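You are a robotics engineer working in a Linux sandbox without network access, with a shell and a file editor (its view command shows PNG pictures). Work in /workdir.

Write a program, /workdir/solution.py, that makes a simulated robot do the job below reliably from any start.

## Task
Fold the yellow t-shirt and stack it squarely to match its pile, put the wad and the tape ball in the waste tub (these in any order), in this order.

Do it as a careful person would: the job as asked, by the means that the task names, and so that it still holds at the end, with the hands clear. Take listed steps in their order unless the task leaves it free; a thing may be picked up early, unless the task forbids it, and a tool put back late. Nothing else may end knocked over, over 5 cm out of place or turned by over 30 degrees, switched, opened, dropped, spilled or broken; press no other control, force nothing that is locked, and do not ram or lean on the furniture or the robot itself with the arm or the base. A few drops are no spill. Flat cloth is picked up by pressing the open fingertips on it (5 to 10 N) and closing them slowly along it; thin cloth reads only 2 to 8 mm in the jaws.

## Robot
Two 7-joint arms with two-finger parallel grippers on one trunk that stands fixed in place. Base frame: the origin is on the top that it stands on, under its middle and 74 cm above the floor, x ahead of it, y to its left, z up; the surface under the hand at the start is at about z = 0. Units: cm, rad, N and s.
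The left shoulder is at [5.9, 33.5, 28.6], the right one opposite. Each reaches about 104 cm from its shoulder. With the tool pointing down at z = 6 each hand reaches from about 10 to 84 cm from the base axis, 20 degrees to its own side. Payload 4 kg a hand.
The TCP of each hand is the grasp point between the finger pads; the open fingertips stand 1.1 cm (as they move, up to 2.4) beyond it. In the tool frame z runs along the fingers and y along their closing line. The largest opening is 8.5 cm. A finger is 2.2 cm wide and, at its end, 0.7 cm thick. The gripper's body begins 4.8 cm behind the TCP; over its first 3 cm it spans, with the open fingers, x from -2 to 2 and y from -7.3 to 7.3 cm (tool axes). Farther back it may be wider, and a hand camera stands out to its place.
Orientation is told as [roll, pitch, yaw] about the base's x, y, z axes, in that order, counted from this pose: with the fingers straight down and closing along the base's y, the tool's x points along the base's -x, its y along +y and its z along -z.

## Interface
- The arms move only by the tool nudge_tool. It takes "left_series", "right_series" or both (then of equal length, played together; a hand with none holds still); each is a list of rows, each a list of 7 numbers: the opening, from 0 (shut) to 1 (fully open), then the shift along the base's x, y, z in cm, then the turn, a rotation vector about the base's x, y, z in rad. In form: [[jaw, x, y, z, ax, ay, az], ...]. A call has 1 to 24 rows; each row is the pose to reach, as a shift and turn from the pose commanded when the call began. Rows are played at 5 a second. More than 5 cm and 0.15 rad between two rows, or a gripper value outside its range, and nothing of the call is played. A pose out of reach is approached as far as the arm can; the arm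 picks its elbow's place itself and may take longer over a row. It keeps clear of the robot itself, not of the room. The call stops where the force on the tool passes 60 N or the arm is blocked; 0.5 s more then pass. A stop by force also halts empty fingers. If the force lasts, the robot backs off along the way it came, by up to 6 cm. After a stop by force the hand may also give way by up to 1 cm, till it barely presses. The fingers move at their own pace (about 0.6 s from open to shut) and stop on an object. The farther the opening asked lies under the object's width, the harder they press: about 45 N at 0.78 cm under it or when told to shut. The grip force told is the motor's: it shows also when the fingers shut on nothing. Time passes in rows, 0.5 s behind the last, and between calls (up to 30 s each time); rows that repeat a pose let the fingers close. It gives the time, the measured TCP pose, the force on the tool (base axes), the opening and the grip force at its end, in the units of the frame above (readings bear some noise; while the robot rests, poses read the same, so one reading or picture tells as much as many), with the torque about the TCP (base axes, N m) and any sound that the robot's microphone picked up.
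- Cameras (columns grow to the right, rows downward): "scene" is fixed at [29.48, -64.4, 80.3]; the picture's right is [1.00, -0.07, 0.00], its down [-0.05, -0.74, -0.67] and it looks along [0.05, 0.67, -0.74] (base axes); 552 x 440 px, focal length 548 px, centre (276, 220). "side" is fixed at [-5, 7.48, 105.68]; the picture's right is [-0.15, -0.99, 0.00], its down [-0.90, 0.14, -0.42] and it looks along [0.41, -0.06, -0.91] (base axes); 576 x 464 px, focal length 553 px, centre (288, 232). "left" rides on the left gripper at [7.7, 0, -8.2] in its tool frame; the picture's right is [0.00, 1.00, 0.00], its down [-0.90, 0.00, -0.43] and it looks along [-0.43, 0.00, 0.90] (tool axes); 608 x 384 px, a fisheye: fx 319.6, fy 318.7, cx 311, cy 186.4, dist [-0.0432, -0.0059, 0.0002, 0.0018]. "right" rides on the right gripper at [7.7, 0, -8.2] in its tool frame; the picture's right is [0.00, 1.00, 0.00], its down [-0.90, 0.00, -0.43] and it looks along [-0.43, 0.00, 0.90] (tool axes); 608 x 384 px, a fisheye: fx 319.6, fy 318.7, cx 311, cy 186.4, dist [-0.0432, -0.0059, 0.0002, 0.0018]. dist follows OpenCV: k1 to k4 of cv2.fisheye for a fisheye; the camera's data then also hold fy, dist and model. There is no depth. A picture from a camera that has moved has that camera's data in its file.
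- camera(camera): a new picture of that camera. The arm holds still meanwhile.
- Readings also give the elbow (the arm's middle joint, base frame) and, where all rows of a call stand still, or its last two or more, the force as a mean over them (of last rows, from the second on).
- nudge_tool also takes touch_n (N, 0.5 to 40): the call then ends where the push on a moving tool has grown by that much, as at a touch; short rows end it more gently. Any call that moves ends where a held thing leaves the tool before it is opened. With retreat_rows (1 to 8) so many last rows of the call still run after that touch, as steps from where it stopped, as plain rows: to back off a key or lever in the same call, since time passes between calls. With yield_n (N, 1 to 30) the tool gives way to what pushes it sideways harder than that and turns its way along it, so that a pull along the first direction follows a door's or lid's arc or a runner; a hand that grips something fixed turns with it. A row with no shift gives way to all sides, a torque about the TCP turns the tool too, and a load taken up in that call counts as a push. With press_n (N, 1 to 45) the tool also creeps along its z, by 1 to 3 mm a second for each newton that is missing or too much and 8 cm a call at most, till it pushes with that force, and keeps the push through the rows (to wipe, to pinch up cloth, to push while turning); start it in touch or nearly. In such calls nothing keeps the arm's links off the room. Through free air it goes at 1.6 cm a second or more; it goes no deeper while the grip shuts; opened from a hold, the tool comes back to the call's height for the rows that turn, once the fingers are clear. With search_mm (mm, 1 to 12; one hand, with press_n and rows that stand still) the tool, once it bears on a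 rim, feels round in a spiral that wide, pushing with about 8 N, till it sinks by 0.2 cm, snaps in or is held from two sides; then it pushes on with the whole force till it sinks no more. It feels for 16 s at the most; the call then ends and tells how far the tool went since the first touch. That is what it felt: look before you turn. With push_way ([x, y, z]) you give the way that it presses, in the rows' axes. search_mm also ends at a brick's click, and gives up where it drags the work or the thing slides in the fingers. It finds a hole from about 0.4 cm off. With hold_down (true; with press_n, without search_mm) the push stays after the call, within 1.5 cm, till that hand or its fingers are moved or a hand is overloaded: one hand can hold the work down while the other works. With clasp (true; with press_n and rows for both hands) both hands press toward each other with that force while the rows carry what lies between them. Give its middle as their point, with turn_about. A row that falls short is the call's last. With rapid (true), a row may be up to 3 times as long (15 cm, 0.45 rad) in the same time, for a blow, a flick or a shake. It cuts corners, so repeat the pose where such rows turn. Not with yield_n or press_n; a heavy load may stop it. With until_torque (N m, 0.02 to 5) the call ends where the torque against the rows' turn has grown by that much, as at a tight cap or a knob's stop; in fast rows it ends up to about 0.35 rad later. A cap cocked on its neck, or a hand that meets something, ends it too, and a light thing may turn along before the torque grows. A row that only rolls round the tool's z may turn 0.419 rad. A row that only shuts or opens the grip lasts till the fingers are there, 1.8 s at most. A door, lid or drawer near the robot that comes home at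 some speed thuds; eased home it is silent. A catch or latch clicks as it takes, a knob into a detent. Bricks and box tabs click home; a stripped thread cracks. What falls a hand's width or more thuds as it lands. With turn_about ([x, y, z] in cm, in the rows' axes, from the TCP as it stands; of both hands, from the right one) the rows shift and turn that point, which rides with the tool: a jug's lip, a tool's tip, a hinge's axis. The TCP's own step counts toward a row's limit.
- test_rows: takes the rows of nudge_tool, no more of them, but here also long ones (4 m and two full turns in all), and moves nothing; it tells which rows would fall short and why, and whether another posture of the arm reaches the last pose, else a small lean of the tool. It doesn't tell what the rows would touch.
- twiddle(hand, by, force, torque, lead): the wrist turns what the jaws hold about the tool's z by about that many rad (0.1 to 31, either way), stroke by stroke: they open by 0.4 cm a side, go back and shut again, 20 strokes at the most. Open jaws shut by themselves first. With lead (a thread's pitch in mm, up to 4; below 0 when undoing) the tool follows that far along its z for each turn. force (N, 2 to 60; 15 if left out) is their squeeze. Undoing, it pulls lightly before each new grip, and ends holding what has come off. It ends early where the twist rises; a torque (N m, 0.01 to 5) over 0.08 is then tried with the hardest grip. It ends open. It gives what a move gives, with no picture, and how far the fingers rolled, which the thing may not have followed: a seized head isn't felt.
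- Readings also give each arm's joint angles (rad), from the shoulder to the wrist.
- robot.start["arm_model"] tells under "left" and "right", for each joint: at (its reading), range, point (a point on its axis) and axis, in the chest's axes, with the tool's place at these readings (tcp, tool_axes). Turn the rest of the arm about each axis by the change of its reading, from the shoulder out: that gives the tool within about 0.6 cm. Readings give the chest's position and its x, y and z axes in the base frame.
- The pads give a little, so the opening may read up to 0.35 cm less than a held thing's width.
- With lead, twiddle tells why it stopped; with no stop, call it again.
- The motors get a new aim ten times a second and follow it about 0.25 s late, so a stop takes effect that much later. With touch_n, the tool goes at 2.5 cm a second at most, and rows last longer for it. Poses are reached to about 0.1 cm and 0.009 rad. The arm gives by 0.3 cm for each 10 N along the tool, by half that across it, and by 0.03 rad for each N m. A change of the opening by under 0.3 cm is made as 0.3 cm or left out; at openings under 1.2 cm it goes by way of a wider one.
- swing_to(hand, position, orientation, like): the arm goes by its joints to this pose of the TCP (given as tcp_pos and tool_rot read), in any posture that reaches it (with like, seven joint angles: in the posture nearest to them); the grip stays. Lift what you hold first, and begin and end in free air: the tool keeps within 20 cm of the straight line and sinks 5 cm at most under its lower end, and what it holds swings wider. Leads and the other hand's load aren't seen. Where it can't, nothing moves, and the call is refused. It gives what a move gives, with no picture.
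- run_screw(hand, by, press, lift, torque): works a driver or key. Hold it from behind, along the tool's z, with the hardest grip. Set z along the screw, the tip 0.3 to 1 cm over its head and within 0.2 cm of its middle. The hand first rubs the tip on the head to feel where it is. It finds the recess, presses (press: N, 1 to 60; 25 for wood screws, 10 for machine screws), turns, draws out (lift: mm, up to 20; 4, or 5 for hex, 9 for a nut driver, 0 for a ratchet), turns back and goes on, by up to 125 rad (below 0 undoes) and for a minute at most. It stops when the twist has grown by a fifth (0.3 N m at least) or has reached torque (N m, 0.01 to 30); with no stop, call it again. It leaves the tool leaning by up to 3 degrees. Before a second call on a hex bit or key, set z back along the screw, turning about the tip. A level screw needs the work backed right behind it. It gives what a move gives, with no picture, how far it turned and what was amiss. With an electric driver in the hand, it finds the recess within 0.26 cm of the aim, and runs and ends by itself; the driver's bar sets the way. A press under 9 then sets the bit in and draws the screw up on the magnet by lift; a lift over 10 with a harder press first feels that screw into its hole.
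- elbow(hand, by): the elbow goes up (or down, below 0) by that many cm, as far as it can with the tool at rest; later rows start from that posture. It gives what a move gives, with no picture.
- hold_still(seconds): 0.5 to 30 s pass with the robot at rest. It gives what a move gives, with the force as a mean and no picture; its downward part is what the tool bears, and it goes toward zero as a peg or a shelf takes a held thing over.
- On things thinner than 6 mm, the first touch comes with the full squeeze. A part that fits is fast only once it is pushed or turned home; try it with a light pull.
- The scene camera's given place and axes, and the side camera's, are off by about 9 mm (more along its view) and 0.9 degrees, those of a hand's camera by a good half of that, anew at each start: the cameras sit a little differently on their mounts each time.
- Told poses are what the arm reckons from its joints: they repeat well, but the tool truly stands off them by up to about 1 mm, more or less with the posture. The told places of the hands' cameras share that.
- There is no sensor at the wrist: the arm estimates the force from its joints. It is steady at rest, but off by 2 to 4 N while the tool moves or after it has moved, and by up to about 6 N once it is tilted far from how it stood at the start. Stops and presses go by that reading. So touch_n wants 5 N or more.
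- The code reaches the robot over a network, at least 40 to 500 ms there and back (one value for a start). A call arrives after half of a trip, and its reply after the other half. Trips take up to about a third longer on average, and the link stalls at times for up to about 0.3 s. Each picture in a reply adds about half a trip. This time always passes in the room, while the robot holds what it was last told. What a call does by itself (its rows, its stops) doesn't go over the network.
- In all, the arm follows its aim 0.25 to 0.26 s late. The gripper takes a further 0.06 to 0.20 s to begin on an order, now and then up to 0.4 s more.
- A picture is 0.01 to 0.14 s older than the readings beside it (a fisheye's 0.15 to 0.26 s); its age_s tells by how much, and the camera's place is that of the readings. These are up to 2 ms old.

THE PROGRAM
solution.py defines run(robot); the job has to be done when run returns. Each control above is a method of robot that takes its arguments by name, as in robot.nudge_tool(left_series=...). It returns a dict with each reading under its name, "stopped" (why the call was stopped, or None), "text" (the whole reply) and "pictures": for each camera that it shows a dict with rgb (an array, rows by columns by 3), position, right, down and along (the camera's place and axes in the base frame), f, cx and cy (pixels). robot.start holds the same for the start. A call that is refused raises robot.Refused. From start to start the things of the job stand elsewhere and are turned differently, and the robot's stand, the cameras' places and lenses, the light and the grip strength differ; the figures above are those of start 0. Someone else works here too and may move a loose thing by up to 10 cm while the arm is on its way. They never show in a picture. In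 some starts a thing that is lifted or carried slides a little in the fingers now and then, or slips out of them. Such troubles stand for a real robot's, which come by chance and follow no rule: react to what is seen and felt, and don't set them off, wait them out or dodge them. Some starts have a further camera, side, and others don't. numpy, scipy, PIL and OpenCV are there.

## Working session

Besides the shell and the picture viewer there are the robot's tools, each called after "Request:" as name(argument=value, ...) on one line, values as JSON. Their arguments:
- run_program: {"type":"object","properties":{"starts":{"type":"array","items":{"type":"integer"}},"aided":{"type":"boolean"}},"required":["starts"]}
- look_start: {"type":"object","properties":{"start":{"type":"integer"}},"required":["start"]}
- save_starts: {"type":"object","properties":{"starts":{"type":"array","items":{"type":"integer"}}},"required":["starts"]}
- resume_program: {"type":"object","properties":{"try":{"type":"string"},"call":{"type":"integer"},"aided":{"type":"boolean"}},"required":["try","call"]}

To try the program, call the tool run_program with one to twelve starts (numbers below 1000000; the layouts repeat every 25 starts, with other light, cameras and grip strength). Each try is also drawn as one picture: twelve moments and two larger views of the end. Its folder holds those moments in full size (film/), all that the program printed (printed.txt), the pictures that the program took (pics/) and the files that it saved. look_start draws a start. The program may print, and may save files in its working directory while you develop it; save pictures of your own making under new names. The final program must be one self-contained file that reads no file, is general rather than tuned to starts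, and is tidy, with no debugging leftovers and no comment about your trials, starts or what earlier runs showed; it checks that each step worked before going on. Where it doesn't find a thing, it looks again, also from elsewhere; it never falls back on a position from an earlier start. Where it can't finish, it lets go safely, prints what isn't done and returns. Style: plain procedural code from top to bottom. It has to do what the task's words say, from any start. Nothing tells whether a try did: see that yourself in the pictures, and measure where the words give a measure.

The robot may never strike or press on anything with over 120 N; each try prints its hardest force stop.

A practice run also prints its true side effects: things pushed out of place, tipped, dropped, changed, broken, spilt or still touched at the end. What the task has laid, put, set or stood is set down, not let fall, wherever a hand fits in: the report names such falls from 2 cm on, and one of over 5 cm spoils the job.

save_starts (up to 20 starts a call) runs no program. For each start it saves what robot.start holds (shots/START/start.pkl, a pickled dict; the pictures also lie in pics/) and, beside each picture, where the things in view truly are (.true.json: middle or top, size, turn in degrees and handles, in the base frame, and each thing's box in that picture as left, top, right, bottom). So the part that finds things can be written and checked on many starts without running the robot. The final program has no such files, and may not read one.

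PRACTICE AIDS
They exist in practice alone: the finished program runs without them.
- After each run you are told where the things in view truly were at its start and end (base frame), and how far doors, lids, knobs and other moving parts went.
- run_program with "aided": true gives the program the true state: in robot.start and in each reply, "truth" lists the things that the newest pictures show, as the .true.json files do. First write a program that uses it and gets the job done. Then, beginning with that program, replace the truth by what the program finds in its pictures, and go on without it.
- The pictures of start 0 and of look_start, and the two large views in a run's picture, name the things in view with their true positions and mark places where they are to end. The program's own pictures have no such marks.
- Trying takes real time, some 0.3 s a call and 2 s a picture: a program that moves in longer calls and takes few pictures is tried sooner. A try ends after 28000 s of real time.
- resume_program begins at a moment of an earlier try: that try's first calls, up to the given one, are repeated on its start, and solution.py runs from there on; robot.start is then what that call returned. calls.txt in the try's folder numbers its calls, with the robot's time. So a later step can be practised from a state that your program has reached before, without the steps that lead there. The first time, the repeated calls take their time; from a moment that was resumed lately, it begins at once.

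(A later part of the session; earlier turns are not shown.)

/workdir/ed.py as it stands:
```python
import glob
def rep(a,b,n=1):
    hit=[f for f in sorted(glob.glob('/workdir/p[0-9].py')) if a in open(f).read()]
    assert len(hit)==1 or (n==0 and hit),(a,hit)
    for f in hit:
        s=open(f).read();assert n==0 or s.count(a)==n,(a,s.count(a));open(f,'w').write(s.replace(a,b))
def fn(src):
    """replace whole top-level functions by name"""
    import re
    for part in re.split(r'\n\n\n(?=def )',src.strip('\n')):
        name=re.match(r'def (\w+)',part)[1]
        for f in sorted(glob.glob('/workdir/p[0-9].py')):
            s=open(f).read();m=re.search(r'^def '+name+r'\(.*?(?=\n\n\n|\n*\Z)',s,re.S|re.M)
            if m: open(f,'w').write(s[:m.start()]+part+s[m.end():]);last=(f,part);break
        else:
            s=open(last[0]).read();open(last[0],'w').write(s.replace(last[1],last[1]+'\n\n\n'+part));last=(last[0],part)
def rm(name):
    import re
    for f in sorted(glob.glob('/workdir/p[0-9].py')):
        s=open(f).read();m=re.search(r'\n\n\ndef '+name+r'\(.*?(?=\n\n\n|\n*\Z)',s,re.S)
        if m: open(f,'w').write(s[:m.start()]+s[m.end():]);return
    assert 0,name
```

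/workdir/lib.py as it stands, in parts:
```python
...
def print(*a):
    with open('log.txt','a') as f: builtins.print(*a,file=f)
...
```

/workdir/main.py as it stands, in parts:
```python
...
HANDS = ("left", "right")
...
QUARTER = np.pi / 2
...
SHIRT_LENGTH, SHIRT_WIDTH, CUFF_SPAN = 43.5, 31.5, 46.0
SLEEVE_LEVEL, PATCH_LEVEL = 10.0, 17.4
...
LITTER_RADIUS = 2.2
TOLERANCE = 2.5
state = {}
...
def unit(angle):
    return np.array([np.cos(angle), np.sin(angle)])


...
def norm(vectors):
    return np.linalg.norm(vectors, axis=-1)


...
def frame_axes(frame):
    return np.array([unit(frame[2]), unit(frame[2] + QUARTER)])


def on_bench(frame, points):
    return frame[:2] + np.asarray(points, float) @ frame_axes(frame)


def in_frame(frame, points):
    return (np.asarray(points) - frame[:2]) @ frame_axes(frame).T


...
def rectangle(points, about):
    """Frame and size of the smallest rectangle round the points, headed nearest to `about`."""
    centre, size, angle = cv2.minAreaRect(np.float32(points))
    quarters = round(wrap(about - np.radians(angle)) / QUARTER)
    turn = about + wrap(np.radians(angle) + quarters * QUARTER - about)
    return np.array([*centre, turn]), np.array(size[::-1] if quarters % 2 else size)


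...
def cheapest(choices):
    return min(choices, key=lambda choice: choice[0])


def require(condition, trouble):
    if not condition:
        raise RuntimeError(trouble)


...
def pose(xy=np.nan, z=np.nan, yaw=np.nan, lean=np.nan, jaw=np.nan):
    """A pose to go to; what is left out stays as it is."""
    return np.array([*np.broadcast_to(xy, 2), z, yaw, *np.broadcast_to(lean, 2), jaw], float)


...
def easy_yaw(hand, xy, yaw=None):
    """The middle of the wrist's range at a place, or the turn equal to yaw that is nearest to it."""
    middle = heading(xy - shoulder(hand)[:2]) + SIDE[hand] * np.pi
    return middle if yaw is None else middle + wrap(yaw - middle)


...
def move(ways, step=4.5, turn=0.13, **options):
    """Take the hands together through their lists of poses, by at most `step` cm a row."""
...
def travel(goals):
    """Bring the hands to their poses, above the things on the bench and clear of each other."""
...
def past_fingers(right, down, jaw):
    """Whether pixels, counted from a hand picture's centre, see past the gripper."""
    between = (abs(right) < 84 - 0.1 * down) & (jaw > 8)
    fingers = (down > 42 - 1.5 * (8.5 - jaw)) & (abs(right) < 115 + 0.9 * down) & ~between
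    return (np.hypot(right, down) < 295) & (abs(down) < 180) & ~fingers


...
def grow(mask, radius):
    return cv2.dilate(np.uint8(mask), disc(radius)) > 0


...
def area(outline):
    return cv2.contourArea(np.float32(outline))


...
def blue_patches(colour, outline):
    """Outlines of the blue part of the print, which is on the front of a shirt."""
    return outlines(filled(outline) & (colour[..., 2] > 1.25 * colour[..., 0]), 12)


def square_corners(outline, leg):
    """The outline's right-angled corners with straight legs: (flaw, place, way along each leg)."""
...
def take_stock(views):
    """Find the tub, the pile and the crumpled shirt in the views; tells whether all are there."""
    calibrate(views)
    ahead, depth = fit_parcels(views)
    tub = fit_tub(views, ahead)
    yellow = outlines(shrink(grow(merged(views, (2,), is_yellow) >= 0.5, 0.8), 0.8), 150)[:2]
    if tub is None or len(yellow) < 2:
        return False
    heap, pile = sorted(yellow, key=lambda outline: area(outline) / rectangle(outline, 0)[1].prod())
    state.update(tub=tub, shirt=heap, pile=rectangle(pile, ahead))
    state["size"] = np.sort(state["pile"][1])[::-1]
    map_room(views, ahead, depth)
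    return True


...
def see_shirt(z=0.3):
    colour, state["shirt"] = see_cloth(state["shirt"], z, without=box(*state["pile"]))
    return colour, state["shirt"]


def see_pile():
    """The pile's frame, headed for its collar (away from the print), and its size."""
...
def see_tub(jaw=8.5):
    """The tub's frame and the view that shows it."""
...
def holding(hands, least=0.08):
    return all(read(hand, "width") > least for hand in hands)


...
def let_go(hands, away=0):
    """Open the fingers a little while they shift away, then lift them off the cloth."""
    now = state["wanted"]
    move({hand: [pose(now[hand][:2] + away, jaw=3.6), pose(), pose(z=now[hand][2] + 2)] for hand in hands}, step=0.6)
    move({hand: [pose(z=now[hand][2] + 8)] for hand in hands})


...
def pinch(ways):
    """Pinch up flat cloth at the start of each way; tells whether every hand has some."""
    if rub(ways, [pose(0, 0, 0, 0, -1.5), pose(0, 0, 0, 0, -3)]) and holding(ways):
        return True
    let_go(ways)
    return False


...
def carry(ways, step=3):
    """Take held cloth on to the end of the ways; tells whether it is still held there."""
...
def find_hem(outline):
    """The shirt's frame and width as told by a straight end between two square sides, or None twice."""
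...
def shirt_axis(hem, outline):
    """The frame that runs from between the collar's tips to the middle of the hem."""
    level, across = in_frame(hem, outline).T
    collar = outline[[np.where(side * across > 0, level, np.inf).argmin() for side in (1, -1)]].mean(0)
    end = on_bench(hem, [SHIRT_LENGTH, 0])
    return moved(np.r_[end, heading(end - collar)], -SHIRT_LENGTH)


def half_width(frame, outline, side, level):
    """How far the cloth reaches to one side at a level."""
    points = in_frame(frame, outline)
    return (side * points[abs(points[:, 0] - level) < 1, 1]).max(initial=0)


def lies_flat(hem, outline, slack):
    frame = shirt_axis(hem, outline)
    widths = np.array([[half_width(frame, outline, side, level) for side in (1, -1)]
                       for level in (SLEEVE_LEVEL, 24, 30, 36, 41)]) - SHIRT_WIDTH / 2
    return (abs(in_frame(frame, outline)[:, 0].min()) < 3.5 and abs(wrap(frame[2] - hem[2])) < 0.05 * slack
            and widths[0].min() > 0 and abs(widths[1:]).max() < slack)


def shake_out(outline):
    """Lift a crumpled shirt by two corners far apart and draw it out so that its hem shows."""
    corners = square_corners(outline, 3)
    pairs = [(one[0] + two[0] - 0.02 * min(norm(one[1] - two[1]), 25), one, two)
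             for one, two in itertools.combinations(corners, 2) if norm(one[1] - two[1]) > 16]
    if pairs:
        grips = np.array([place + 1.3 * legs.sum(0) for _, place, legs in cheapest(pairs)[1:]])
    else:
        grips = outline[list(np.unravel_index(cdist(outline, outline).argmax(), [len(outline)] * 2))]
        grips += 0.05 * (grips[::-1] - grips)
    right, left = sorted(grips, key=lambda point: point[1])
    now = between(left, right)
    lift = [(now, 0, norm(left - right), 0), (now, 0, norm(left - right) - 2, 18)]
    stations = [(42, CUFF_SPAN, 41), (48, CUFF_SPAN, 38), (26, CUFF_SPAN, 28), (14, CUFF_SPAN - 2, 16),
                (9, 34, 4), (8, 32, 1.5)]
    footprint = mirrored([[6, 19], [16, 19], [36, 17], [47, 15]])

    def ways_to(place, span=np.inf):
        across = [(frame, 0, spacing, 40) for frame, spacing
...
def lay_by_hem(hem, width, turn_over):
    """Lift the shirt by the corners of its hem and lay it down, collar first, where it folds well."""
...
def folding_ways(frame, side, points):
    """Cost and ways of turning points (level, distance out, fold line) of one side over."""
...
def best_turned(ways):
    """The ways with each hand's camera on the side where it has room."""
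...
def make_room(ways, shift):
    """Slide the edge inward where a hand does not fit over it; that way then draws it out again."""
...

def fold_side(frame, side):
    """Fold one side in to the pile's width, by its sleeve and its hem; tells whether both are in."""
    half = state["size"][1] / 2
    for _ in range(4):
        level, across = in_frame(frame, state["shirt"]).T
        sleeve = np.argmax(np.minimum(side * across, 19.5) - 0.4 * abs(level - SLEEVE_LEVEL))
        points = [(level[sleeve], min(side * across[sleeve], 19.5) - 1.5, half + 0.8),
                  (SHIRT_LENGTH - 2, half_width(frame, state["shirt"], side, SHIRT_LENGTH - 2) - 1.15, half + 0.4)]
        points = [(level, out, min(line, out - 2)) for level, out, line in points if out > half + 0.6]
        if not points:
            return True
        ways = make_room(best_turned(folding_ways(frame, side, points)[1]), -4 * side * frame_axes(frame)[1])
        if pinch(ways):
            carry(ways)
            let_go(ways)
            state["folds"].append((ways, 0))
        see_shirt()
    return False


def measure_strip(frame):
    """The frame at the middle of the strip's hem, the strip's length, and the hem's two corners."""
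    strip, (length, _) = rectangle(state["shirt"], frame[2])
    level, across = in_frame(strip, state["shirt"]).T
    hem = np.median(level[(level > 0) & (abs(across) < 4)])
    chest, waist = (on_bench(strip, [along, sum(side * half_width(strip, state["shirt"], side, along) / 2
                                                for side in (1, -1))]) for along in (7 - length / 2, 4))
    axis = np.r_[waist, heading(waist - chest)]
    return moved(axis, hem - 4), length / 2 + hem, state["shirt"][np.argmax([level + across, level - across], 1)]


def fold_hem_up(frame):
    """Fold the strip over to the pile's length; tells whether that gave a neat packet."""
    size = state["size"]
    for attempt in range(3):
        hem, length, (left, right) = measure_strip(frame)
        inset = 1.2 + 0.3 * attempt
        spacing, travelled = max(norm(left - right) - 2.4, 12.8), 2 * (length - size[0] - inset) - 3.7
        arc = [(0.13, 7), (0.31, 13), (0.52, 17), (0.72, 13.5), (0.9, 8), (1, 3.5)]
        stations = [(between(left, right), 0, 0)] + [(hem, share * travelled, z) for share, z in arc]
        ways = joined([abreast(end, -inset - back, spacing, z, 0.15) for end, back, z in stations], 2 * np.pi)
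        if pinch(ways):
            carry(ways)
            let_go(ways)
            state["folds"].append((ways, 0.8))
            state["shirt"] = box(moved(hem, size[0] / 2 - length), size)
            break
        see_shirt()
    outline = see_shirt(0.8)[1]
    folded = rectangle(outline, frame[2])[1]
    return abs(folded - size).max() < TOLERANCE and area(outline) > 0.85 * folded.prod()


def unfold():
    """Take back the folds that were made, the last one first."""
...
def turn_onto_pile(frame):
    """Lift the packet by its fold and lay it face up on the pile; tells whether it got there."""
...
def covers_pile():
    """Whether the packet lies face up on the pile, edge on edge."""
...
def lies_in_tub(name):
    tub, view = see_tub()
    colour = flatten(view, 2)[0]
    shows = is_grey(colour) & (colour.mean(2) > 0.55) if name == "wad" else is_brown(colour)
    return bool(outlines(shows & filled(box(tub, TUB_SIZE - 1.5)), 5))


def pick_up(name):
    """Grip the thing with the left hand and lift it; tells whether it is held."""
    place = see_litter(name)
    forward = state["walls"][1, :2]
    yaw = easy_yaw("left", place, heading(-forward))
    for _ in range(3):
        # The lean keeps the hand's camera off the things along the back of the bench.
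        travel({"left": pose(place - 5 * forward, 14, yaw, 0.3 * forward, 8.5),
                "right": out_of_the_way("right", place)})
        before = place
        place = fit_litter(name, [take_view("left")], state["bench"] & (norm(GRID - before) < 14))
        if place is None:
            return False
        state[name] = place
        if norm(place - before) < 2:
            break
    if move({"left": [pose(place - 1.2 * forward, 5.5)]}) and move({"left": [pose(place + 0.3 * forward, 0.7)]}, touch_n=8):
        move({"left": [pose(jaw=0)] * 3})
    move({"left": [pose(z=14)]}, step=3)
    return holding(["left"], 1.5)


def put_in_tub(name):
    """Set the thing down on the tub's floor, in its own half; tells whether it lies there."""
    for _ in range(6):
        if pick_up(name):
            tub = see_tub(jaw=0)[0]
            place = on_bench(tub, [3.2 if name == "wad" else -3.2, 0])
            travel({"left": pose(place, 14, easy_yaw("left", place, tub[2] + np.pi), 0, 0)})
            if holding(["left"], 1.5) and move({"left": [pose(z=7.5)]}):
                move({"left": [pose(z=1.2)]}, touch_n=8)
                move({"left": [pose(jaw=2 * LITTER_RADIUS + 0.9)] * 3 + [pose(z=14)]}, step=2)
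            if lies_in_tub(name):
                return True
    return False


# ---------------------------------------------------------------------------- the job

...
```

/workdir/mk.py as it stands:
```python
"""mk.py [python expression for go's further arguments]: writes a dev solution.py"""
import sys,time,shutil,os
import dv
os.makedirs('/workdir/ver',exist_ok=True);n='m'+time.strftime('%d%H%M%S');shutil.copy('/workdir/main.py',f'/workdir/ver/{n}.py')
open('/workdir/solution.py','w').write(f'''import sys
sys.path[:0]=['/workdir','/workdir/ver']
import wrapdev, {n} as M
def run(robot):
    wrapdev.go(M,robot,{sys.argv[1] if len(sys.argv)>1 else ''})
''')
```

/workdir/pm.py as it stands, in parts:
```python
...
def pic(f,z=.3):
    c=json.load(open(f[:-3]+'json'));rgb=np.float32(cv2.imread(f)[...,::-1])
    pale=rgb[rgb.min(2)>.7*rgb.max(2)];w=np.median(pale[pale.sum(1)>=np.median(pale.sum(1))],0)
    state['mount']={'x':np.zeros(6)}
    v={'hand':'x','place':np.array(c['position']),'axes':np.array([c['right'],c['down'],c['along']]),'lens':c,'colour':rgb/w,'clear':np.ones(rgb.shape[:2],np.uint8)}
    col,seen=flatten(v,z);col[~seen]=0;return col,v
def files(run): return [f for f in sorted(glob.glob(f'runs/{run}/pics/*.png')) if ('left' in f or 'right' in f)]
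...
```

View /workdir/v/a.png

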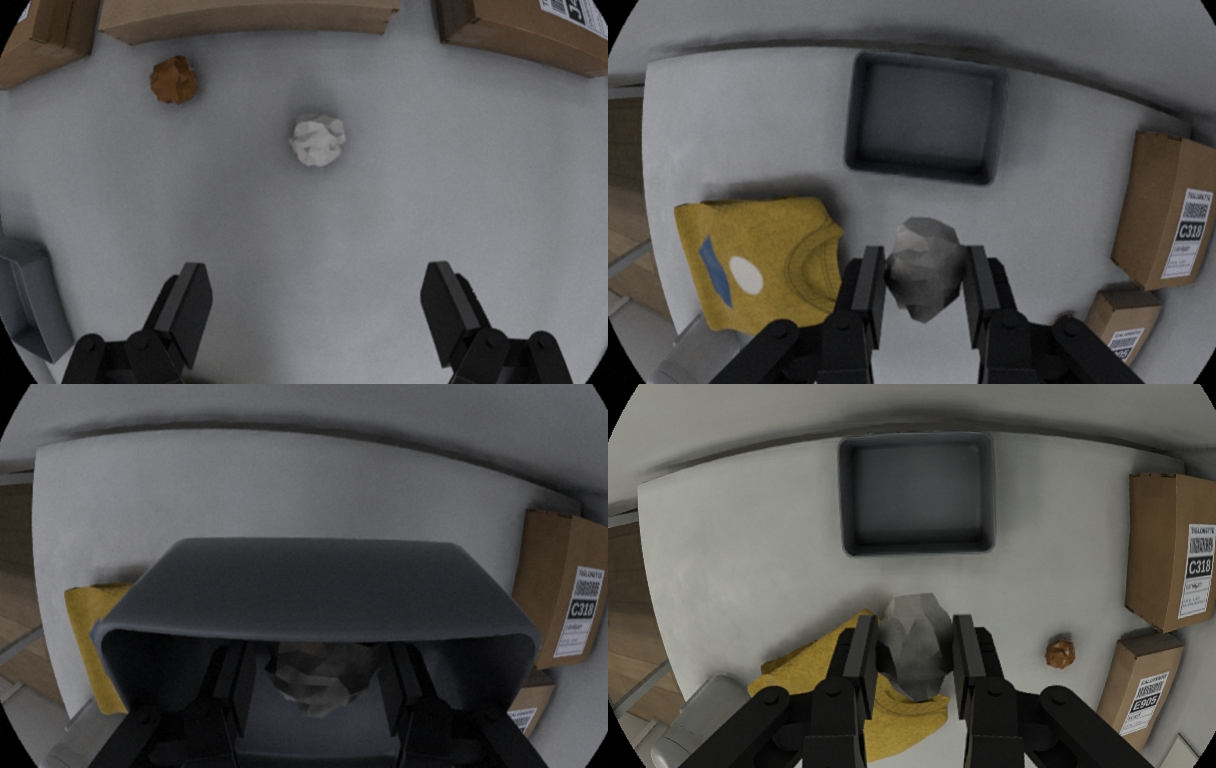

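```bash
cd /workdir && cat > t40.py <<'E'
from pm import *
def view(f):
    col,v=pic(f);v['hand']='left' if 'left' in f else 'right';c=v['lens'];r,k=np.indices(v['clear'].shape);right,down=k-c['cx'],r-c['cy']
    g=~past_fingers(right,down,8.5)&(v['colour'].max(2)<.55)&(np.ptp(v['colour'],2)<.1)
    v['clear']=np.uint8((np.hypot(right,down)/c['f']<.96)&~grow(g,.5));return v
if __name__=='__main__':
  for run in sys.argv[1:]:
    V=[view(f) for f in files(run)[:6]];state['mount']={h:np.zeros(6) for h in HANDS};state['shoulder']={'left':np.array([6,33,28.58]),'right':np.array([6,-33,28.58])}
    take_stock(V);print(run,state['size'])
E
python t40.py 043_start{216,225,208,201,204,218}
python - <<'E'
from ed import *
fn('''
def put_in_tub(name):
    """Set the thing down on the tub's floor, in its own half; tells whether it lies there."""
    for _ in range(6):
        if pick_up(name):
            tub = see_tub(jaw=0)[0]
            place = on_bench(tub, np.array([0.4, 2.4]) * (1 if name == "wad" else -1))
            # The fingers open along the tub; across it, their links would jam between its walls.
            travel({"left": pose(place, 14, easy_yaw("left", place, tub[2] + QUARTER), 0, 0)})
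            if holding(["left"], 1.5) and move({"left": [pose(z=7.5)]}):
                move({"left": [pose(z=1.2)]}, touch_n=8)
                move({"left": [pose(jaw=2 * LITTER_RADIUS + 0.9)] * 3 + [pose(z=14)]}, step=2)
            if lies_in_tub(name):
                return True
    return False
''')
rep('''    if move({"left": [pose(place - 1.2 * forward, 5.5)]}) and move({"left": [pose(place + 0.3 * forward, 0.7)]}, touch_n=8):
''','''    if (move({"left": [pose(place - 1.2 * forward, 5.5)]})
            and move({"left": [pose(place + 0.3 * forward, 0.7)]}, touch_n=8)):
''')
E
python mk.py "limit=5,body=__import__('x2').body(M)"
```

```text
043_start216 [22.26 19.11]
043_start225 [22.19 19.23]
043_start208 [22.23 19.08]
043_start201 [22.14 19.22]
043_start204 [22.44 18.56]
043_start218 [22.26 18.78]
```

Request:
run_program(starts=[201,208,218,6,20,216], aided=true)

```text
start 201: the program ran to its end; ended at 145 s after 43 calls; force stops 0; side effects: none; picture: runs/044_start201/film.png
truly, at the start (base frame, cm): yellow t-shirt middle [34.8, 1.6, 3.2], its own corners (two of the hem, then the upper outer ends) [[26.8, 1.8, 0.1], [34.1, 2.0, 0.1], [38.8, -8.7, 0.1], [30.0, 9.7, 0.1]], the middle of its top edge [42.9, -1.4, 0.5], 20% lying open; wad middle [57.2, 33.8, 1.8], turned -113.0 degrees; waste tub top [38.0, 72.7, 0.4], turned -90.0 degrees; tape ball middle [62.6, 46.0, 1.7], turned 3.0 degrees; waste tub middle [38.0, 72.7, 3.0], turned -90.0 degrees; returned parcel middle [72.6, 67.0, 5.0], turned -88.0 degrees; folded yellow t-shirt middle [19.6, 51.5, 3.1], turned -81.0 degrees; folded yellow t-shirt middle [19.6, 52.4, 1.0], turned -83.0 degrees; returned parcel middle [72.6, 40.0, 3.0], turned -91.0 degrees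; returned parcel middle [72.6, 12.0, 3.8], turned -89.0 degrees; green shorts middle [30.1, -34.2, 4.0], its own corners (two of the hem, then the upper outer ends) [[35.7, -52.6, 3.3], [37.3, -50.8, 4.2], [45.3, -39.5, 3.3], [45.3, -40.5, 4.3]], the middle of its top edge [46.1, -21.5, 4.9], 33% lying open
truly, at the end (base frame, cm): yellow t-shirt middle [34.8, 1.6, 3.2], its own corners (two of the hem, then the upper outer ends) [[26.8, 1.8, 0.1], [34.1, 2.0, 0.1], [38.8, -8.7, 0.1], [30.0, 9.7, 0.1]], the middle of its top edge [42.9, -1.4, 0.5], 20% lying open; wad middle [38.5, 75.6, 2.2], turned 158.0 degrees; waste tub top [38.0, 72.7, 0.4], turned -90.0 degrees; tape ball middle [37.8, 70.6, 2.1], turned -89.0 degrees; green shorts middle [30.1, -34.2, 4.0], its own corners (two of the hem, then the upper outer ends) [[35.7, -52.6, 3.3], [37.3, -50.8, 4.2], [45.3, -39.5, 3.3], [45.3, -40.5, 4.3]], the middle of its top edge [46.1, -21.5, 4.9], 33% lying open; folded green shorts middle [32.4, -36.9, 2.4], turned -89.0 degrees; folded green shorts middle [30.5, -37.2, 0.8], turned -91.0 degrees; waste tub middle [38.0, 72.7, 3.0], turned -90.0 degrees; returned parcel middle [72.6, -42.0, 5.5], turned -91.0 degrees; folded yellow t-shirt middle [19.6, 51.5, 3.1], turned -81.0 degrees; folded yellow t-shirt middle [19.6, 52.4, 1.0], turned -83.0 degrees; returned parcel middle [72.6, -15.0, 2.8], turned -88.0 degrees; returned parcel middle [72.6, 67.0, 5.0], turned -88.0 degrees

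start 208: the program ran to its end; ended at 116 s after 44 calls; force stops 0; side effects: none; picture: runs/044_start208/film.png
truly, at the start (base frame, cm): yellow t-shirt middle [38.6, -34.3, 3.2], its own corners (two of the hem, then the upper outer ends) [[30.8, -35.7, 0.1], [37.9, -34.1, 0.1], [44.6, -43.6, 0.1], [32.2, -27.3, 0.1]], the middle of its top edge [47.2, -35.6, 0.5], 21% lying open; wad middle [47.3, 10.3, 1.8], turned -165.0 degrees; waste tub top [38.0, 37.7, 0.4], turned -90.0 degrees; tape ball middle [59.7, 18.8, 1.7], turned 20.0 degrees; returned parcel middle [72.6, 32.0, 5.0], turned -88.0 degrees; waste tub middle [38.0, 37.7, 3.0], turned -90.0 degrees; returned parcel middle [72.6, 5.0, 3.0], turned -91.0 degrees; folded yellow t-shirt middle [21.4, 11.7, 3.1], turned -105.0 degrees; folded yellow t-shirt middle [21.2, 11.9, 1.0], turned -107.0 degrees; returned parcel middle [72.6, -23.0, 3.8], turned -89.0 degrees
truly, at the end (base frame, cm): yellow t-shirt middle [38.6, -34.3, 3.2], its own corners (two of the hem, then the upper outer ends) [[30.8, -35.7, 0.1], [37.9, -34.1, 0.1], [44.6, -43.6, 0.1], [32.2, -27.3, 0.1]], the middle of its top edge [47.2, -35.6, 0.5], 21% lying open; wad middle [38.8, 40.7, 2.2], turned 100.0 degrees; waste tub top [38.0, 37.7, 0.4], turned -90.0 degrees; tape ball middle [37.9, 35.8, 2.1], turned -72.0 degrees; waste tub middle [38.0, 37.7, 3.0], turned -90.0 degrees; returned parcel middle [72.6, -23.0, 3.8], turned -89.0 degrees; folded yellow t-shirt middle [21.4, 11.7, 3.1], turned -105.0 degrees; folded yellow t-shirt middle [21.2, 11.9, 1.0], turned -107.0 degrees; returned parcel middle [72.6, -50.0, 2.8], turned -88.0 degrees; green shorts middle [30.1, -69.2, 4.0], its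 own corners (two of the hem, then the upper outer ends) [[35.8, -87.6, 3.3], [37.3, -85.8, 4.2], [45.4, -74.4, 3.3], [45.3, -75.5, 4.3]], the middle of its top edge [46.1, -56.5, 4.9], 33% lying open; folded green shorts middle [32.4, -71.9, 2.4], turned -89.0 degrees; folded green shorts middle [30.5, -72.2, 0.8], turned -91.0 degrees

start 218: the program ran to its end; ended at 166 s after 51 calls; force stops 0; side effects: none; picture: runs/044_start218/film.png
truly, at the start (base frame, cm): yellow t-shirt middle [9.1, -13.4, 3.2], its own corners (two of the hem, then the upper outer ends) [[3.3, -8.0, 0.1], [8.9, -12.7, 0.1], [5.2, -23.8, 0.1], [11.0, -4.2, 0.1]], the middle of its top edge [13.2, -21.1, 0.5], 20% lying open; wad middle [47.8, 20.5, 1.8], turned 116.0 degrees; waste tub top [57.1, 38.7, 0.4], turned -135.0 degrees; tape ball middle [58.5, 10.4, 1.7], turned -163.0 degrees; returned parcel middle [58.4, -8.9, 3.0], turned -136.0 degrees; returned parcel middle [38.6, -28.7, 3.8], turned -134.0 degrees; folded yellow t-shirt middle [30.6, 34.5, 3.1], turned -118.0 degrees; folded yellow t-shirt middle [31.0, 35.2, 1.0], turned -120.0 degrees; waste tub middle [57.1, 38.7, 3.0], turned -135.0 degrees
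truly, at the end (base frame, cm): yellow t-shirt middle [9.1, -13.4, 3.2], its own corners (two of the hem, then the upper outer ends) [[3.3, -8.0, 0.1], [8.9, -12.7, 0.1], [5.2, -23.8, 0.1], [11.0, -4.2, 0.1]], the middle of its top edge [13.2, -21.1, 0.5], 20% lying open; wad middle [59.6, 40.4, 2.2], turned 32.0 degrees; waste tub top [57.1, 38.7, 0.4], turned -135.0 degrees; tape ball middle [55.1, 37.5, 2.1], turned 110.0 degrees; returned parcel middle [38.6, -28.7, 3.8], turned -134.0 degrees; waste tub middle [57.1, 38.7, 3.0], turned -135.0 degrees; returned parcel middle [58.4, -8.9, 3.0], turned -136.0 degrees; folded yellow t-shirt middle [30.6, 34.5, 3.1], turned -118.0 degrees; folded yellow t-shirt middle [31.0, 35.2, 1.0], turned -120.0 degrees; returned parcel middle [77.5, 10.2, 5.0], turned -133.0 degrees; returned parcel middle [19.5, -47.8, 2.8], turned -133.0 degrees

start 6: the program ran to its end; ended at 142 s after 43 calls; force stops 0; side effects: none; picture: runs/044_start6/film.png
truly, at the start (base frame, cm): yellow t-shirt middle [40.8, 0.6, 3.2], its own corners (two of the hem, then the upper outer ends) [[33.0, -0.5, 0.1], [40.1, 0.9, 0.1], [46.7, -8.7, 0.1], [34.6, 7.8, 0.1]], the middle of its top edge [49.4, -0.8, 0.5], 21% lying open; wad middle [53.5, 67.0, 1.8], turned -127.0 degrees; waste tub top [38.0, 72.7, 0.4], turned -90.0 degrees; tape ball middle [47.8, 34.6, 1.7], turned 78.0 degrees; folded yellow t-shirt middle [27.6, 42.7, 3.1], turned -95.0 degrees; folded yellow t-shirt middle [27.5, 42.6, 1.0], turned -98.0 degrees; waste tub middle [38.0, 72.7, 3.0], turned -90.0 degrees; returned parcel middle [72.6, 12.0, 3.8], turned -89.0 degrees
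truly, at the end (base frame, cm): yellow t-shirt middle [40.8, 0.6, 3.2], its own corners (two of the hem, then the upper outer ends) [[33.0, -0.5, 0.1], [40.1, 0.9, 0.1], [46.7, -8.7, 0.1], [34.6, 7.8, 0.1]], the middle of its top edge [49.4, -0.8, 0.5], 21% lying open; wad middle [38.2, 75.8, 2.2], turned 144.0 degrees; waste tub top [38.1, 72.7, 0.4], turned -90.0 degrees; tape ball middle [37.7, 70.6, 2.1], turned -13.0 degrees; green shorts middle [30.1, -34.2, 4.0], its own corners (two of the hem, then the upper outer ends) [[35.7, -52.6, 3.3], [37.3, -50.8, 4.2], [45.3, -39.5, 3.3], [45.3, -40.5, 4.3]], the middle of its top edge [46.1, -21.5, 4.9], 33% lying open; folded green shorts middle [32.4, -36.9, 2.4], turned -89.0 degrees; folded green shorts middle [30.5, -37.2, 0.8], turned -91.0 degrees; waste tub middle [38.1, 72.7, 3.0], turned -90.0 degrees; returned parcel middle [72.6, -42.0, 5.5], turned -91.0 degrees; folded yellow t-shirt middle [27.6, 42.7, 3.1], turned -95.0 degrees; folded yellow t-shirt middle [27.5, 42.6, 1.0], turned -98.0 degrees; returned parcel middle [72.6, -15.0, 2.8], turned -88.0 degrees; returned parcel middle [72.6, 67.0, 5.0], turned -88.0 degrees

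start 20: the program ran to its end; ended at 143 s after 44 calls; force stops 0; side effects: none; picture: runs/044_start20/film.png
truly, at the start (base frame, cm): yellow t-shirt middle [30.0, -23.8, 3.2], its own corners (two of the hem, then the upper outer ends) [[22.2, -24.9, 0.1], [29.3, -23.5, 0.1], [35.8, -33.2, 0.1], [23.9, -16.6, 0.1]], the middle of its top edge [38.6, -25.3, 0.5], 20% lying open; wad middle [48.1, 18.4, 1.8], turned 43.0 degrees; waste tub top [33.0, 47.7, 0.4], turned -90.0 degrees; tape ball middle [40.1, 32.7, 1.7], turned -175.0 degrees; returned parcel middle [67.6, 42.0, 5.0], turned -88.0 degrees; waste tub middle [33.0, 47.7, 3.0], turned -90.0 degrees; returned parcel middle [67.6, -13.0, 3.8], turned -89.0 degrees; folded yellow t-shirt middle [25.6, 16.4, 3.1], turned -80.0 degrees; returned parcel middle [67.6, 15.0, 3.0], turned -91.0 degrees
truly, at the end (base frame, cm): yellow t-shirt middle [30.0, -23.8, 3.2], its own corners (two of the hem, then the upper outer ends) [[22.2, -24.9, 0.1], [29.3, -23.5, 0.1], [35.8, -33.2, 0.1], [23.9, -16.6, 0.1]], the middle of its top edge [38.6, -25.3, 0.5], 20% lying open; wad middle [33.6, 50.3, 2.2], turned -59.0 degrees; waste tub top [33.0, 47.7, 0.4], turned -90.0 degrees; tape ball middle [31.7, 46.2, 2.1], turned 73.0 degrees; waste tub middle [33.0, 47.7, 3.0], turned -90.0 degrees; returned parcel middle [67.6, -40.0, 2.8], turned -88.0 degrees; folded yellow t-shirt middle [25.6, 16.4, 3.1], turned -80.0 degrees; returned parcel middle [67.6, -13.0, 3.8], turned -89.0 degrees; green shorts middle [25.0, -59.2, 4.0], its own corners (two of the hem, then the upper outer ends) [[30.7, -77.6, 3.3], [32.3, -75.8, 4.2], [40.3, -64.4, 3.3], [40.3, -65.5, 4.3]], the middle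 of its top edge [41.1, -46.5, 4.9], 33% lying open; folded yellow t-shirt middle [25.6, 17.3, 1.0], turned -82.0 degrees; folded green shorts middle [27.4, -61.9, 2.4], turned -89.0 degrees; folded green shorts middle [25.4, -62.2, 0.8], turned -91.0 degrees; returned parcel middle [67.6, 42.0, 5.0], turned -88.0 degrees; returned parcel middle [67.6, -67.0, 5.5], turned -91.0 degrees

start 216: the program ran to its end; ended at 143 s after 45 calls; force stops 0; side effects: none; picture: runs/044_start216/film.png
truly, at the start (base frame, cm): yellow t-shirt middle [34.4, -34.2, 3.2], its own corners (two of the hem, then the upper outer ends) [[26.6, -35.2, 0.1], [33.7, -33.9, 0.1], [40.0, -43.8, 0.1], [28.4, -26.9, 0.1]], the middle of its top edge [43.0, -36.0, 0.5], 20% lying open; wad middle [52.4, 2.5, 1.8], turned 148.0 degrees; waste tub top [33.0, 37.7, 0.4], turned -90.0 degrees; tape ball middle [55.0, 20.9, 1.7], turned 157.0 degrees; folded yellow t-shirt middle [27.5, 16.7, 3.1], turned -113.0 degrees; folded yellow t-shirt middle [27.3, 17.6, 1.0], turned -115.0 degrees; returned parcel middle [67.6, -23.0, 3.8], turned -89.0 degrees; waste tub middle [33.0, 37.7, 3.0], turned -90.0 degrees; returned parcel middle [67.6, 5.0, 3.0], turned -91.0 degrees; returned parcel middle [67.6, 32.0, 5.0], turned -88.0 degrees
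truly, at the end (base frame, cm): yellow t-shirt middle [34.4, -34.2, 3.2], its own corners (two of the hem, then the upper outer ends) [[26.6, -35.2, 0.1], [33.7, -33.9, 0.1], [40.0, -43.8, 0.1], [28.4, -26.9, 0.1]], the middle of its top edge [43.0, -36.0, 0.5], 20% lying open; wad middle [33.5, 40.5, 2.2], turned 59.0 degrees; waste tub top [33.0, 37.7, 0.4], turned -90.0 degrees; tape ball middle [32.6, 35.7, 2.1], turned 66.0 degrees; waste tub middle [33.0, 37.7, 3.0], turned -90.0 degrees; returned parcel middle [67.6, -23.0, 3.8], turned -89.0 degrees; folded yellow t-shirt middle [27.5, 16.7, 3.1], turned -113.0 degrees; folded yellow t-shirt middle [27.3, 17.6, 1.0], turned -115.0 degrees; returned parcel middle [67.6, -50.0, 2.8], turned -88.0 degrees; green shorts middle [25.1, -69.2, 4.0], its own corners (two of the hem, then the upper outer ends) [[30.8, -87.6, 3.3], [32.3, -85.8, 4.2], [40.4, -74.4, 3.3], [40.3, -75.5, 4.3]], the middle of its top edge [41.1, -56.5, 4.9], 33% lying open
```

```bash
cd /workdir && grep -c "lies_in_tub.*False" runs/044*/log.txt; grep -h "!" runs/044*/log.txt | sort | uniq -c | sort -rn | head -5; python - <<'E'
from ed import *
rep('''    state["size"] = np.sort(state["pile"][1])[::-1]
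''','')
fn('''
def fold_side(frame, side):
    """Fold one side in to the pile's width, by its sleeve and its hem; tells whether both are in."""
    half = state["size"][1] / 2
    for _ in range(4):
        level, across = in_frame(frame, state["shirt"]).T
        sleeve = np.argmax(np.minimum(side * across, 19.5) - 0.4 * abs(level - SLEEVE_LEVEL))
        ends = [(level[sleeve], min(side * across[sleeve], 19.5), 1.5, half),
                (SHIRT_LENGTH - 2, half_width(frame, state["shirt"], side, SHIRT_LENGTH - 2), 1.15, half - 0.25)]
        points = [(level, reach - inset, min(line, reach - inset - 2))
                  for level, reach, inset, line in ends if reach > half + 1.8]
        if not points:
            return True
        ways = make_room(best_turned(folding_ways(frame, side, points)[1]), -4 * side * frame_axes(frame)[1])
        if pinch(ways):
            carry(ways)
            let_go(ways)
            state["folds"].append((ways, 0))
        see_shirt()
    return False


def spread_shirt():
    """Get the shirt to lie flat with its back up; gives its frame."""
    lays = 0
    for attempt in range(14):
        colour, outline = see_shirt()
        hem, width = find_hem(outline)
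        shows_print = bool(blue_patches(colour, outline))
        if hem is not None and not shows_print and lies_flat(hem, outline, min(0.7 + 0.4 * attempt, 2.3)):
            return shirt_axis(hem, outline)
        if hem is None or lays == 3:
            shake_out(far_corners(outline) if hem is None else cuffs(hem, outline))
            lays = 0
        else:
            # On a shirt that lies doubled, the print shows while its hem lies back up.
            lay_by_hem(hem, width, turn_over=shows_print and in_frame(hem, outline)[:, 0].min() < 9)
            lays += 1
    return require(False, "the shirt does not come to lie flat")


def fold_and_stack():
    """Tells whether the shirt has come to lie neatly on its pile."""
    # A fresh packet is a little fuller than the pressed shirts of the pile.
    state["size"] = see_pile()[1] + 0.9
    for _ in range(3):
        unfold()
        frame = spread_shirt()
        spread = state["shirt"]
        if (fold_side(frame, 1) and fold_side(frame, -1) and fold_hem_up(frame)
                and turn_onto_pile(frame) and covers_pile()):
            return True
        state["shirt"] = spread
    return False
''')
rep('''def shake_out(outline):
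    """Lift a crumpled shirt by two corners far apart and draw it out so that its hem shows."""
    corners = square_corners(outline, 3)
    pairs = [(one[0] + two[0] - 0.02 * min(norm(one[1] - two[1]), 25), one, two)
             for one, two in itertools.combinations(corners, 2) if norm(one[1] - two[1]) > 16]
    if pairs:
        grips = np.array([place + 1.3 * legs.sum(0) for _, place, legs in cheapest(pairs)[1:]])
    else:
        grips = outline[list(np.unravel_index(cdist(outline, outline).argmax(), [len(outline)] * 2))]
        grips += 0.05 * (grips[::-1] - grips)
''','''def far_corners(outline):
    """Places to grip a crumpled shirt: two square corners far apart, or else its two ends."""
    pairs = [(one[0] + two[0] - 0.02 * min(norm(one[1] - two[1]), 25), one, two)
             for one, two in itertools.combinations(square_corners(outline, 3), 2) if norm(one[1] - two[1]) > 16]
    if pairs:
        return [place + 1.3 * legs.sum(0) for _, place, legs in cheapest(pairs)[1:]]
    ends = outline[list(np.unravel_index(cdist(outline, outline).argmax(), [len(outline)] * 2))]
    return ends + 0.05 * (ends[::-1] - ends)


def cuffs(hem, outline):
    """Places to grip the sleeves of a shirt that lies roughly spread."""
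    outward = unit(hem[2] + np.array([2, -2])).T
    return outline[(outline @ outward.T).argmax(0)] - 1.8 * outward


def shake_out(grips):
    """Lift the shirt at two places and draw it out so that its hem shows."""
''')
rep('2 * (length - size[0] - inset) - 3.7','2 * (length - size[0] - inset) - 2.7')
rep('''    folded = rectangle(outline, frame[2])[1]
    return abs(folded - size).max() < TOLERANCE and area(outline) > 0.85 * folded.prod()''','''    length, width = rectangle(outline, frame[2])[1]
    mean_width = area(outline) / (length - 1)
    return abs([length, mean_width] - size).max() < TOLERANCE and width - mean_width < TOLERANCE''')
E
python mk.py "limit=5,body=__import__('x3').body(M)"
```

```text
runs/044_start20/log.txt:0
runs/044_start201/log.txt:0
runs/044_start208/log.txt:0
runs/044_start216/log.txt:0
runs/044_start218/log.txt:0
runs/044_start6/log.txt:0
      4    ! stopped in row 2 (left hand): the force on the tool changed by as much as was asked; the commanded pose now lies on the row's line, as far along as the tool got
      4    ! STOP stopped in row 2 (left hand): the force on the tool changed by as much as was asked; the commanded pose now lies on the row's line, as far along as the tool got
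```

Request:
run_program(starts=[216,225,208,205,207,213], aided=true)

```text
start 216: the program ran to its end; ended at 431 s after 108 calls; force stops 0; side effects: none; picture: runs/045_start216/film.png
truly, at the start (base frame, cm): yellow t-shirt middle [34.4, -34.2, 3.2], its own corners (two of the hem, then the upper outer ends) [[26.6, -35.2, 0.1], [33.7, -33.9, 0.1], [40.0, -43.8, 0.1], [28.4, -26.9, 0.1]], the middle of its top edge [43.0, -36.0, 0.5], 20% lying open; wad middle [52.4, 2.5, 1.8], turned 148.0 degrees; waste tub top [33.0, 37.7, 0.4], turned -90.0 degrees; tape ball middle [55.0, 20.9, 1.7], turned 157.0 degrees; folded yellow t-shirt middle [27.5, 16.7, 3.1], turned -113.0 degrees; folded yellow t-shirt middle [27.3, 17.6, 1.0], turned -115.0 degrees; returned parcel middle [67.6, -23.0, 3.8], turned -89.0 degrees; waste tub middle [33.0, 37.7, 3.0], turned -90.0 degrees; returned parcel middle [67.6, 5.0, 3.0], turned -91.0 degrees; returned parcel middle [67.6, 32.0, 5.0], turned -88.0 degrees
truly, at the end (base frame, cm): yellow t-shirt middle [27.6, 17.8, 5.4], its own corners (two of the hem, then the upper outer ends) [[37.0, 18.5, 5.4], [34.1, 9.9, 5.2], [27.9, 13.2, 5.3], [29.6, 17.6, 5.0]], the middle of its top edge [38.9, 14.7, 4.2], 29% lying open; wad middle [52.4, 2.5, 1.8], turned 148.0 degrees; waste tub top [33.0, 37.7, 0.4], turned -90.0 degrees; tape ball middle [55.0, 20.9, 1.7], turned 157.0 degrees; returned parcel middle [67.6, -23.0, 3.8], turned -89.0 degrees; returned parcel middle [67.6, -50.0, 2.8], turned -88.0 degrees; folded yellow t-shirt middle [27.5, 16.7, 3.1], turned -113.0 degrees; folded yellow t-shirt middle [27.3, 17.6, 1.0], turned -115.0 degrees; green shorts middle [25.1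, -69.2, 4.0], its own corners (two of the hem, then the upper outer ends) [[30.8, -87.6, 3.3], [32.3, -85.8, 4.2], [40.4, -74.4, 3.3], [40.3, -75.5, 4.3]], the middle of its top edge [41.1, -56.5, 4.9], 33% lying open

start 225: the program ran to its end; ended at 445 s after 109 calls; force stops 0; side effects: none; picture: runs/045_start225/film.png
truly, at the start (base frame, cm): yellow t-shirt middle [31.3, -27.7, 3.2], its own corners (two of the hem, then the upper outer ends) [[23.4, -28.6, 0.1], [30.6, -27.4, 0.1], [36.9, -37.2, 0.1], [25.3, -20.4, 0.1]], the middle of its top edge [39.8, -29.4, 0.5], 20% lying open; wad middle [47.7, 5.3, 1.8], turned 180.0 degrees; waste tub top [33.0, 42.7, 0.4], turned -90.0 degrees; tape ball middle [47.2, 31.3, 1.7], turned 174.0 degrees; folded yellow t-shirt middle [25.5, 18.2, 3.1], turned -92.0 degrees; folded yellow t-shirt middle [25.3, 18.3, 1.0], turned -95.0 degrees; waste tub middle [33.0, 42.7, 3.0], turned -90.0 degrees; returned parcel middle [67.6, 10.0, 3.0], turned -91.0 degrees; returned parcel middle [67.6, 37.0, 5.0], turned -88.0 degrees; returned parcel middle [67.6, -18.0, 3.8], turned -89.0 degrees
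truly, at the end (base frame, cm): yellow t-shirt middle [24.4, 19.6, 5.6], its own corners (two of the hem, then the upper outer ends) [[33.0, 24.8, 4.7], [32.6, 13.4, 4.6], [25.8, 15.4, 5.3], [26.9, 24.2, 5.8]], the middle of its top edge [36.2, 20.9, 4.4], 29% lying open; wad middle [47.7, 5.3, 1.8], turned 180.0 degrees; waste tub top [33.0, 42.7, 0.4], turned -90.0 degrees; tape ball middle [47.2, 31.3, 1.7], turned 174.0 degrees; returned parcel middle [67.6, -45.0, 2.8], turned -88.0 degrees; returned parcel middle [67.6, -18.0, 3.8], turned -89.0 degrees; folded yellow t-shirt middle [25.5, 18.2, 3.1], turned -92.0 degrees; folded yellow t-shirt middle [25.3, 18.3, 1.0], turned -95.0 degrees; green shorts middle [25.0, -64.2, 4.0], its own corners (two of the hem, then the upper outer ends) [[30.7, -82.6, 3.3], [32.3, -80.8, 4.2], [40.3, -69.4, 3.3], [40.3, -70.5, 4.3]], the middle of its top edge [41.1, -51.5, 4.9], 33% lying open; folded green shorts middle [27.4, -66.9, 2.4], turned -89.0 degrees; folded green shorts middle [25.4, -67.2, 0.8], turned -91.0 degrees; waste tub middle [33.0, 42.7, 3.0], turned -90.0 degrees

start 208: the program ran to its end; ended at 413 s after 111 calls; force stops 0; side effects: none; picture: runs/045_start208/film.png
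truly, at the start (base frame, cm): yellow t-shirt middle [38.6, -34.3, 3.2], its own corners (two of the hem, then the upper outer ends) [[30.8, -35.7, 0.1], [37.9, -34.1, 0.1], [44.6, -43.6, 0.1], [32.2, -27.3, 0.1]], the middle of its top edge [47.2, -35.6, 0.5], 21% lying open; wad middle [47.3, 10.3, 1.8], turned -165.0 degrees; waste tub top [38.0, 37.7, 0.4], turned -90.0 degrees; tape ball middle [59.7, 18.8, 1.7], turned 20.0 degrees; returned parcel middle [72.6, 32.0, 5.0], turned -88.0 degrees; waste tub middle [38.0, 37.7, 3.0], turned -90.0 degrees; returned parcel middle [72.6, 5.0, 3.0], turned -91.0 degrees; folded yellow t-shirt middle [21.4, 11.7, 3.1], turned -105.0 degrees; folded yellow t-shirt middle [21.2, 11.9, 1.0], turned -107.0 degrees; returned parcel middle [72.6, -23.0, 3.8], turned -89.0 degrees
truly, at the end (base frame, cm): yellow t-shirt middle [20.1, 12.0, 5.6], its own corners (two of the hem, then the upper outer ends) [[27.6, 13.8, 5.6], [25.0, 6.1, 5.8], [20.9, 5.9, 5.7], [23.3, 15.4, 5.7]], the middle of its top edge [32.6, 9.6, 4.3], 28% lying open; wad middle [47.3, 10.3, 1.8], turned -165.0 degrees; waste tub top [38.0, 37.7, 0.4], turned -90.0 degrees; tape ball middle [59.7, 18.8, 1.7], turned 20.0 degrees; returned parcel middle [72.6, -23.0, 3.8], turned -89.0 degrees; folded yellow t-shirt middle [21.4, 11.7, 3.1], turned -105.0 degrees; returned parcel middle [72.6, -50.0, 2.8], turned -88.0 degrees; folded yellow t-shirt middle [21.2, 11.9, 1.0], turned -107.0 degrees; green shorts middle [30.1, -69.2, 4.0], its own corners (two of the hem, then the upper outer ends) [[35.8, -87.6, 3.3], [37.3, -85.8, 4.2], [45.4, -74.4, 3.3], [45.3, -75.5, 4.3]], the middle of its top edge [46.1, -56.5, 4.9], 33% lying open; folded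 green shorts middle [32.4, -71.9, 2.4], turned -89.0 degrees; folded green shorts middle [30.5, -72.2, 0.8], turned -91.0 degrees

start 205: the program ran to its end; ended at 475 s after 110 calls; force stops 0; side effects: none; picture: runs/045_start205/film.png
truly, at the start (base frame, cm): yellow t-shirt middle [32.8, -30.0, 3.2], its own corners (two of the hem, then the upper outer ends) [[24.9, -30.5, 0.1], [32.1, -29.6, 0.1], [37.9, -39.8, 0.1], [27.2, -22.4, 0.1]], the middle of its top edge [41.2, -32.1, 0.5], 21% lying open; wad middle [43.0, 11.4, 1.8], turned 132.0 degrees; waste tub top [38.0, 42.7, 0.4], turned -90.0 degrees; tape ball middle [55.6, 10.8, 1.7], turned -67.0 degrees; folded yellow t-shirt middle [23.9, 14.2, 3.1], turned -72.0 degrees; folded yellow t-shirt middle [23.7, 14.9, 1.0], turned -74.0 degrees; waste tub middle [38.0, 42.7, 3.0], turned -90.0 degrees; returned parcel middle [72.6, -18.0, 3.8], turned -89.0 degrees; returned parcel middle [72.6, 10.0, 3.0], turned -91.0 degrees
truly, at the end (base frame, cm): yellow t-shirt middle [23.0, 14.2, 5.5], its own corners (two of the hem, then the upper outer ends) [[30.2, 24.0, 4.8], [32.9, 10.8, 4.7], [24.6, 10.6, 5.3], [24.7, 19.6, 5.0]], the middle of its top edge [34.0, 16.7, 4.3], 28% lying open; wad middle [43.0, 11.4, 1.8], turned 132.0 degrees; waste tub top [38.0, 42.7, 0.4], turned -90.0 degrees; tape ball middle [55.6, 10.8, 1.7], turned -67.0 degrees; waste tub middle [38.0, 42.7, 3.0], turned -90.0 degrees; folded yellow t-shirt middle [23.9, 14.2, 3.1], turned -72.0 degrees; returned parcel middle [72.6, 37.0, 5.0], turned -88.0 degrees; folded yellow t-shirt middle [23.7, 14.9, 1.0], turned -74.0 degrees; returned parcel middle [72.6, 10.0, 3.0], turned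 -91.0 degrees

start 207: the program ran to its end; ended at 474 s after 117 calls; force stops 0; side effects: none; picture: runs/045_start207/film.png
truly, at the start (base frame, cm): yellow t-shirt middle [31.7, -29.7, 3.2], its own corners (two of the hem, then the upper outer ends) [[23.8, -30.8, 0.1], [31.0, -29.4, 0.1], [37.5, -39.1, 0.1], [25.5, -22.5, 0.1]], the middle of its top edge [40.3, -31.2, 0.5], 21% lying open; wad middle [57.9, 23.5, 1.8], turned 177.0 degrees; waste tub top [38.0, 42.7, 0.4], turned -90.0 degrees; tape ball middle [48.4, 12.9, 1.7], turned -97.0 degrees; folded yellow t-shirt middle [27.1, 20.3, 3.1], turned -90.0 degrees; folded yellow t-shirt middle [26.9, 20.5, 1.0], turned -92.0 degrees; waste tub middle [38.0, 42.7, 3.0], turned -90.0 degrees; returned parcel middle [72.6, -18.0, 3.8], turned -89.0 degrees; returned parcel middle [72.6, 10.0, 3.0], turned -91.0 degrees; returned parcel middle [72.6, 37.0, 5.0], turned -88.0 degrees
truly, at the end (base frame, cm): yellow t-shirt middle [26.1, 21.2, 5.5], its own corners (two of the hem, then the upper outer ends) [[34.9, 26.0, 4.9], [35.1, 15.6, 5.0], [27.8, 16.9, 6.4], [28.3, 26.4, 5.7]], the middle of its top edge [37.6, 21.1, 4.3], 27% lying open; wad middle [57.9, 23.5, 1.8], turned 177.0 degrees; waste tub top [38.0, 42.7, 0.4], turned -90.0 degrees; tape ball middle [48.4, 12.9, 1.7], turned -97.0 degrees; returned parcel middle [72.6, -45.0, 2.8], turned -88.0 degrees; returned parcel middle [72.6, -18.0, 3.8], turned -89.0 degrees; green shorts middle [30.0, -64.2, 4.0], its own corners (two of the hem, then the upper outer ends) [[35.7, -82.6, 3.3], [37.3, -80.8, 4.2], [45.3, -69.5, 3.3], [45.3, -70.5, 4.3]], the middle of its top edge [46.1, -51.5, 4.9], 33%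 lying open; folded yellow t-shirt middle [26.9, 20.7, 3.1], turned -88.0 degrees; folded green shorts middle [32.4, -66.9, 2.4], turned -89.0 degrees; folded green shorts middle [30.4, -67.2, 0.8], turned -91.0 degrees; folded yellow t-shirt middle [26.9, 20.7, 1.0], turned -92.0 degrees

start 213: the program ran to its end; ended at 511 s after 123 calls; force stops 0; side effects: none; picture: runs/045_start213/film.png
truly, at the start (base frame, cm): yellow t-shirt middle [9.3, -12.2, 3.2], its own corners (two of the hem, then the upper outer ends) [[3.4, -6.9, 0.1], [9.1, -11.5, 0.1], [5.7, -22.7, 0.1], [11.0, -2.9, 0.1]], the middle of its top edge [13.5, -19.8, 0.5], 21% lying open; wad middle [42.3, 15.0, 1.8], turned -69.0 degrees; waste tub top [57.1, 38.7, 0.4], turned -135.0 degrees; tape ball middle [48.6, 0.7, 1.7], turned 28.0 degrees; returned parcel middle [58.4, -8.9, 3.0], turned -136.0 degrees; returned parcel middle [38.6, -28.7, 3.8], turned -134.0 degrees; folded yellow t-shirt middle [31.0, 33.1, 3.1], turned -138.0 degrees; waste tub middle [57.1, 38.7, 3.0], turned -135.0 degrees; folded yellow t-shirt middle [30.9, 33.2, 1.0], turned -141.0 degrees
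truly, at the end (base frame, cm): yellow t-shirt middle [30.7, 34.0, 5.4], its own corners (two of the hem, then the upper outer ends) [[41.0, 32.0, 4.8], [29.7, 21.0, 5.1], [25.8, 27.3, 5.3], [34.5, 35.0, 5.7]], the middle of its top edge [38.5, 25.6, 4.3], 30% lying open; wad middle [42.3, 15.0, 1.8], turned -69.0 degrees; waste tub top [57.1, 38.7, 0.4], turned -135.0 degrees; tape ball middle [48.6, 0.7, 1.7], turned 28.0 degrees; returned parcel middle [38.6, -28.7, 3.8], turned -134.0 degrees; returned parcel middle [58.4, -8.9, 3.0], turned -136.0 degrees; folded yellow t-shirt middle [31.0, 33.1, 3.1], turned -138.0 degrees; folded yellow t-shirt middle [30.9, 33.2, 1.0], turned -141.0 degrees; returned parcel middle [19.5, -47.8, 2.8], turned -133.0 degrees
```

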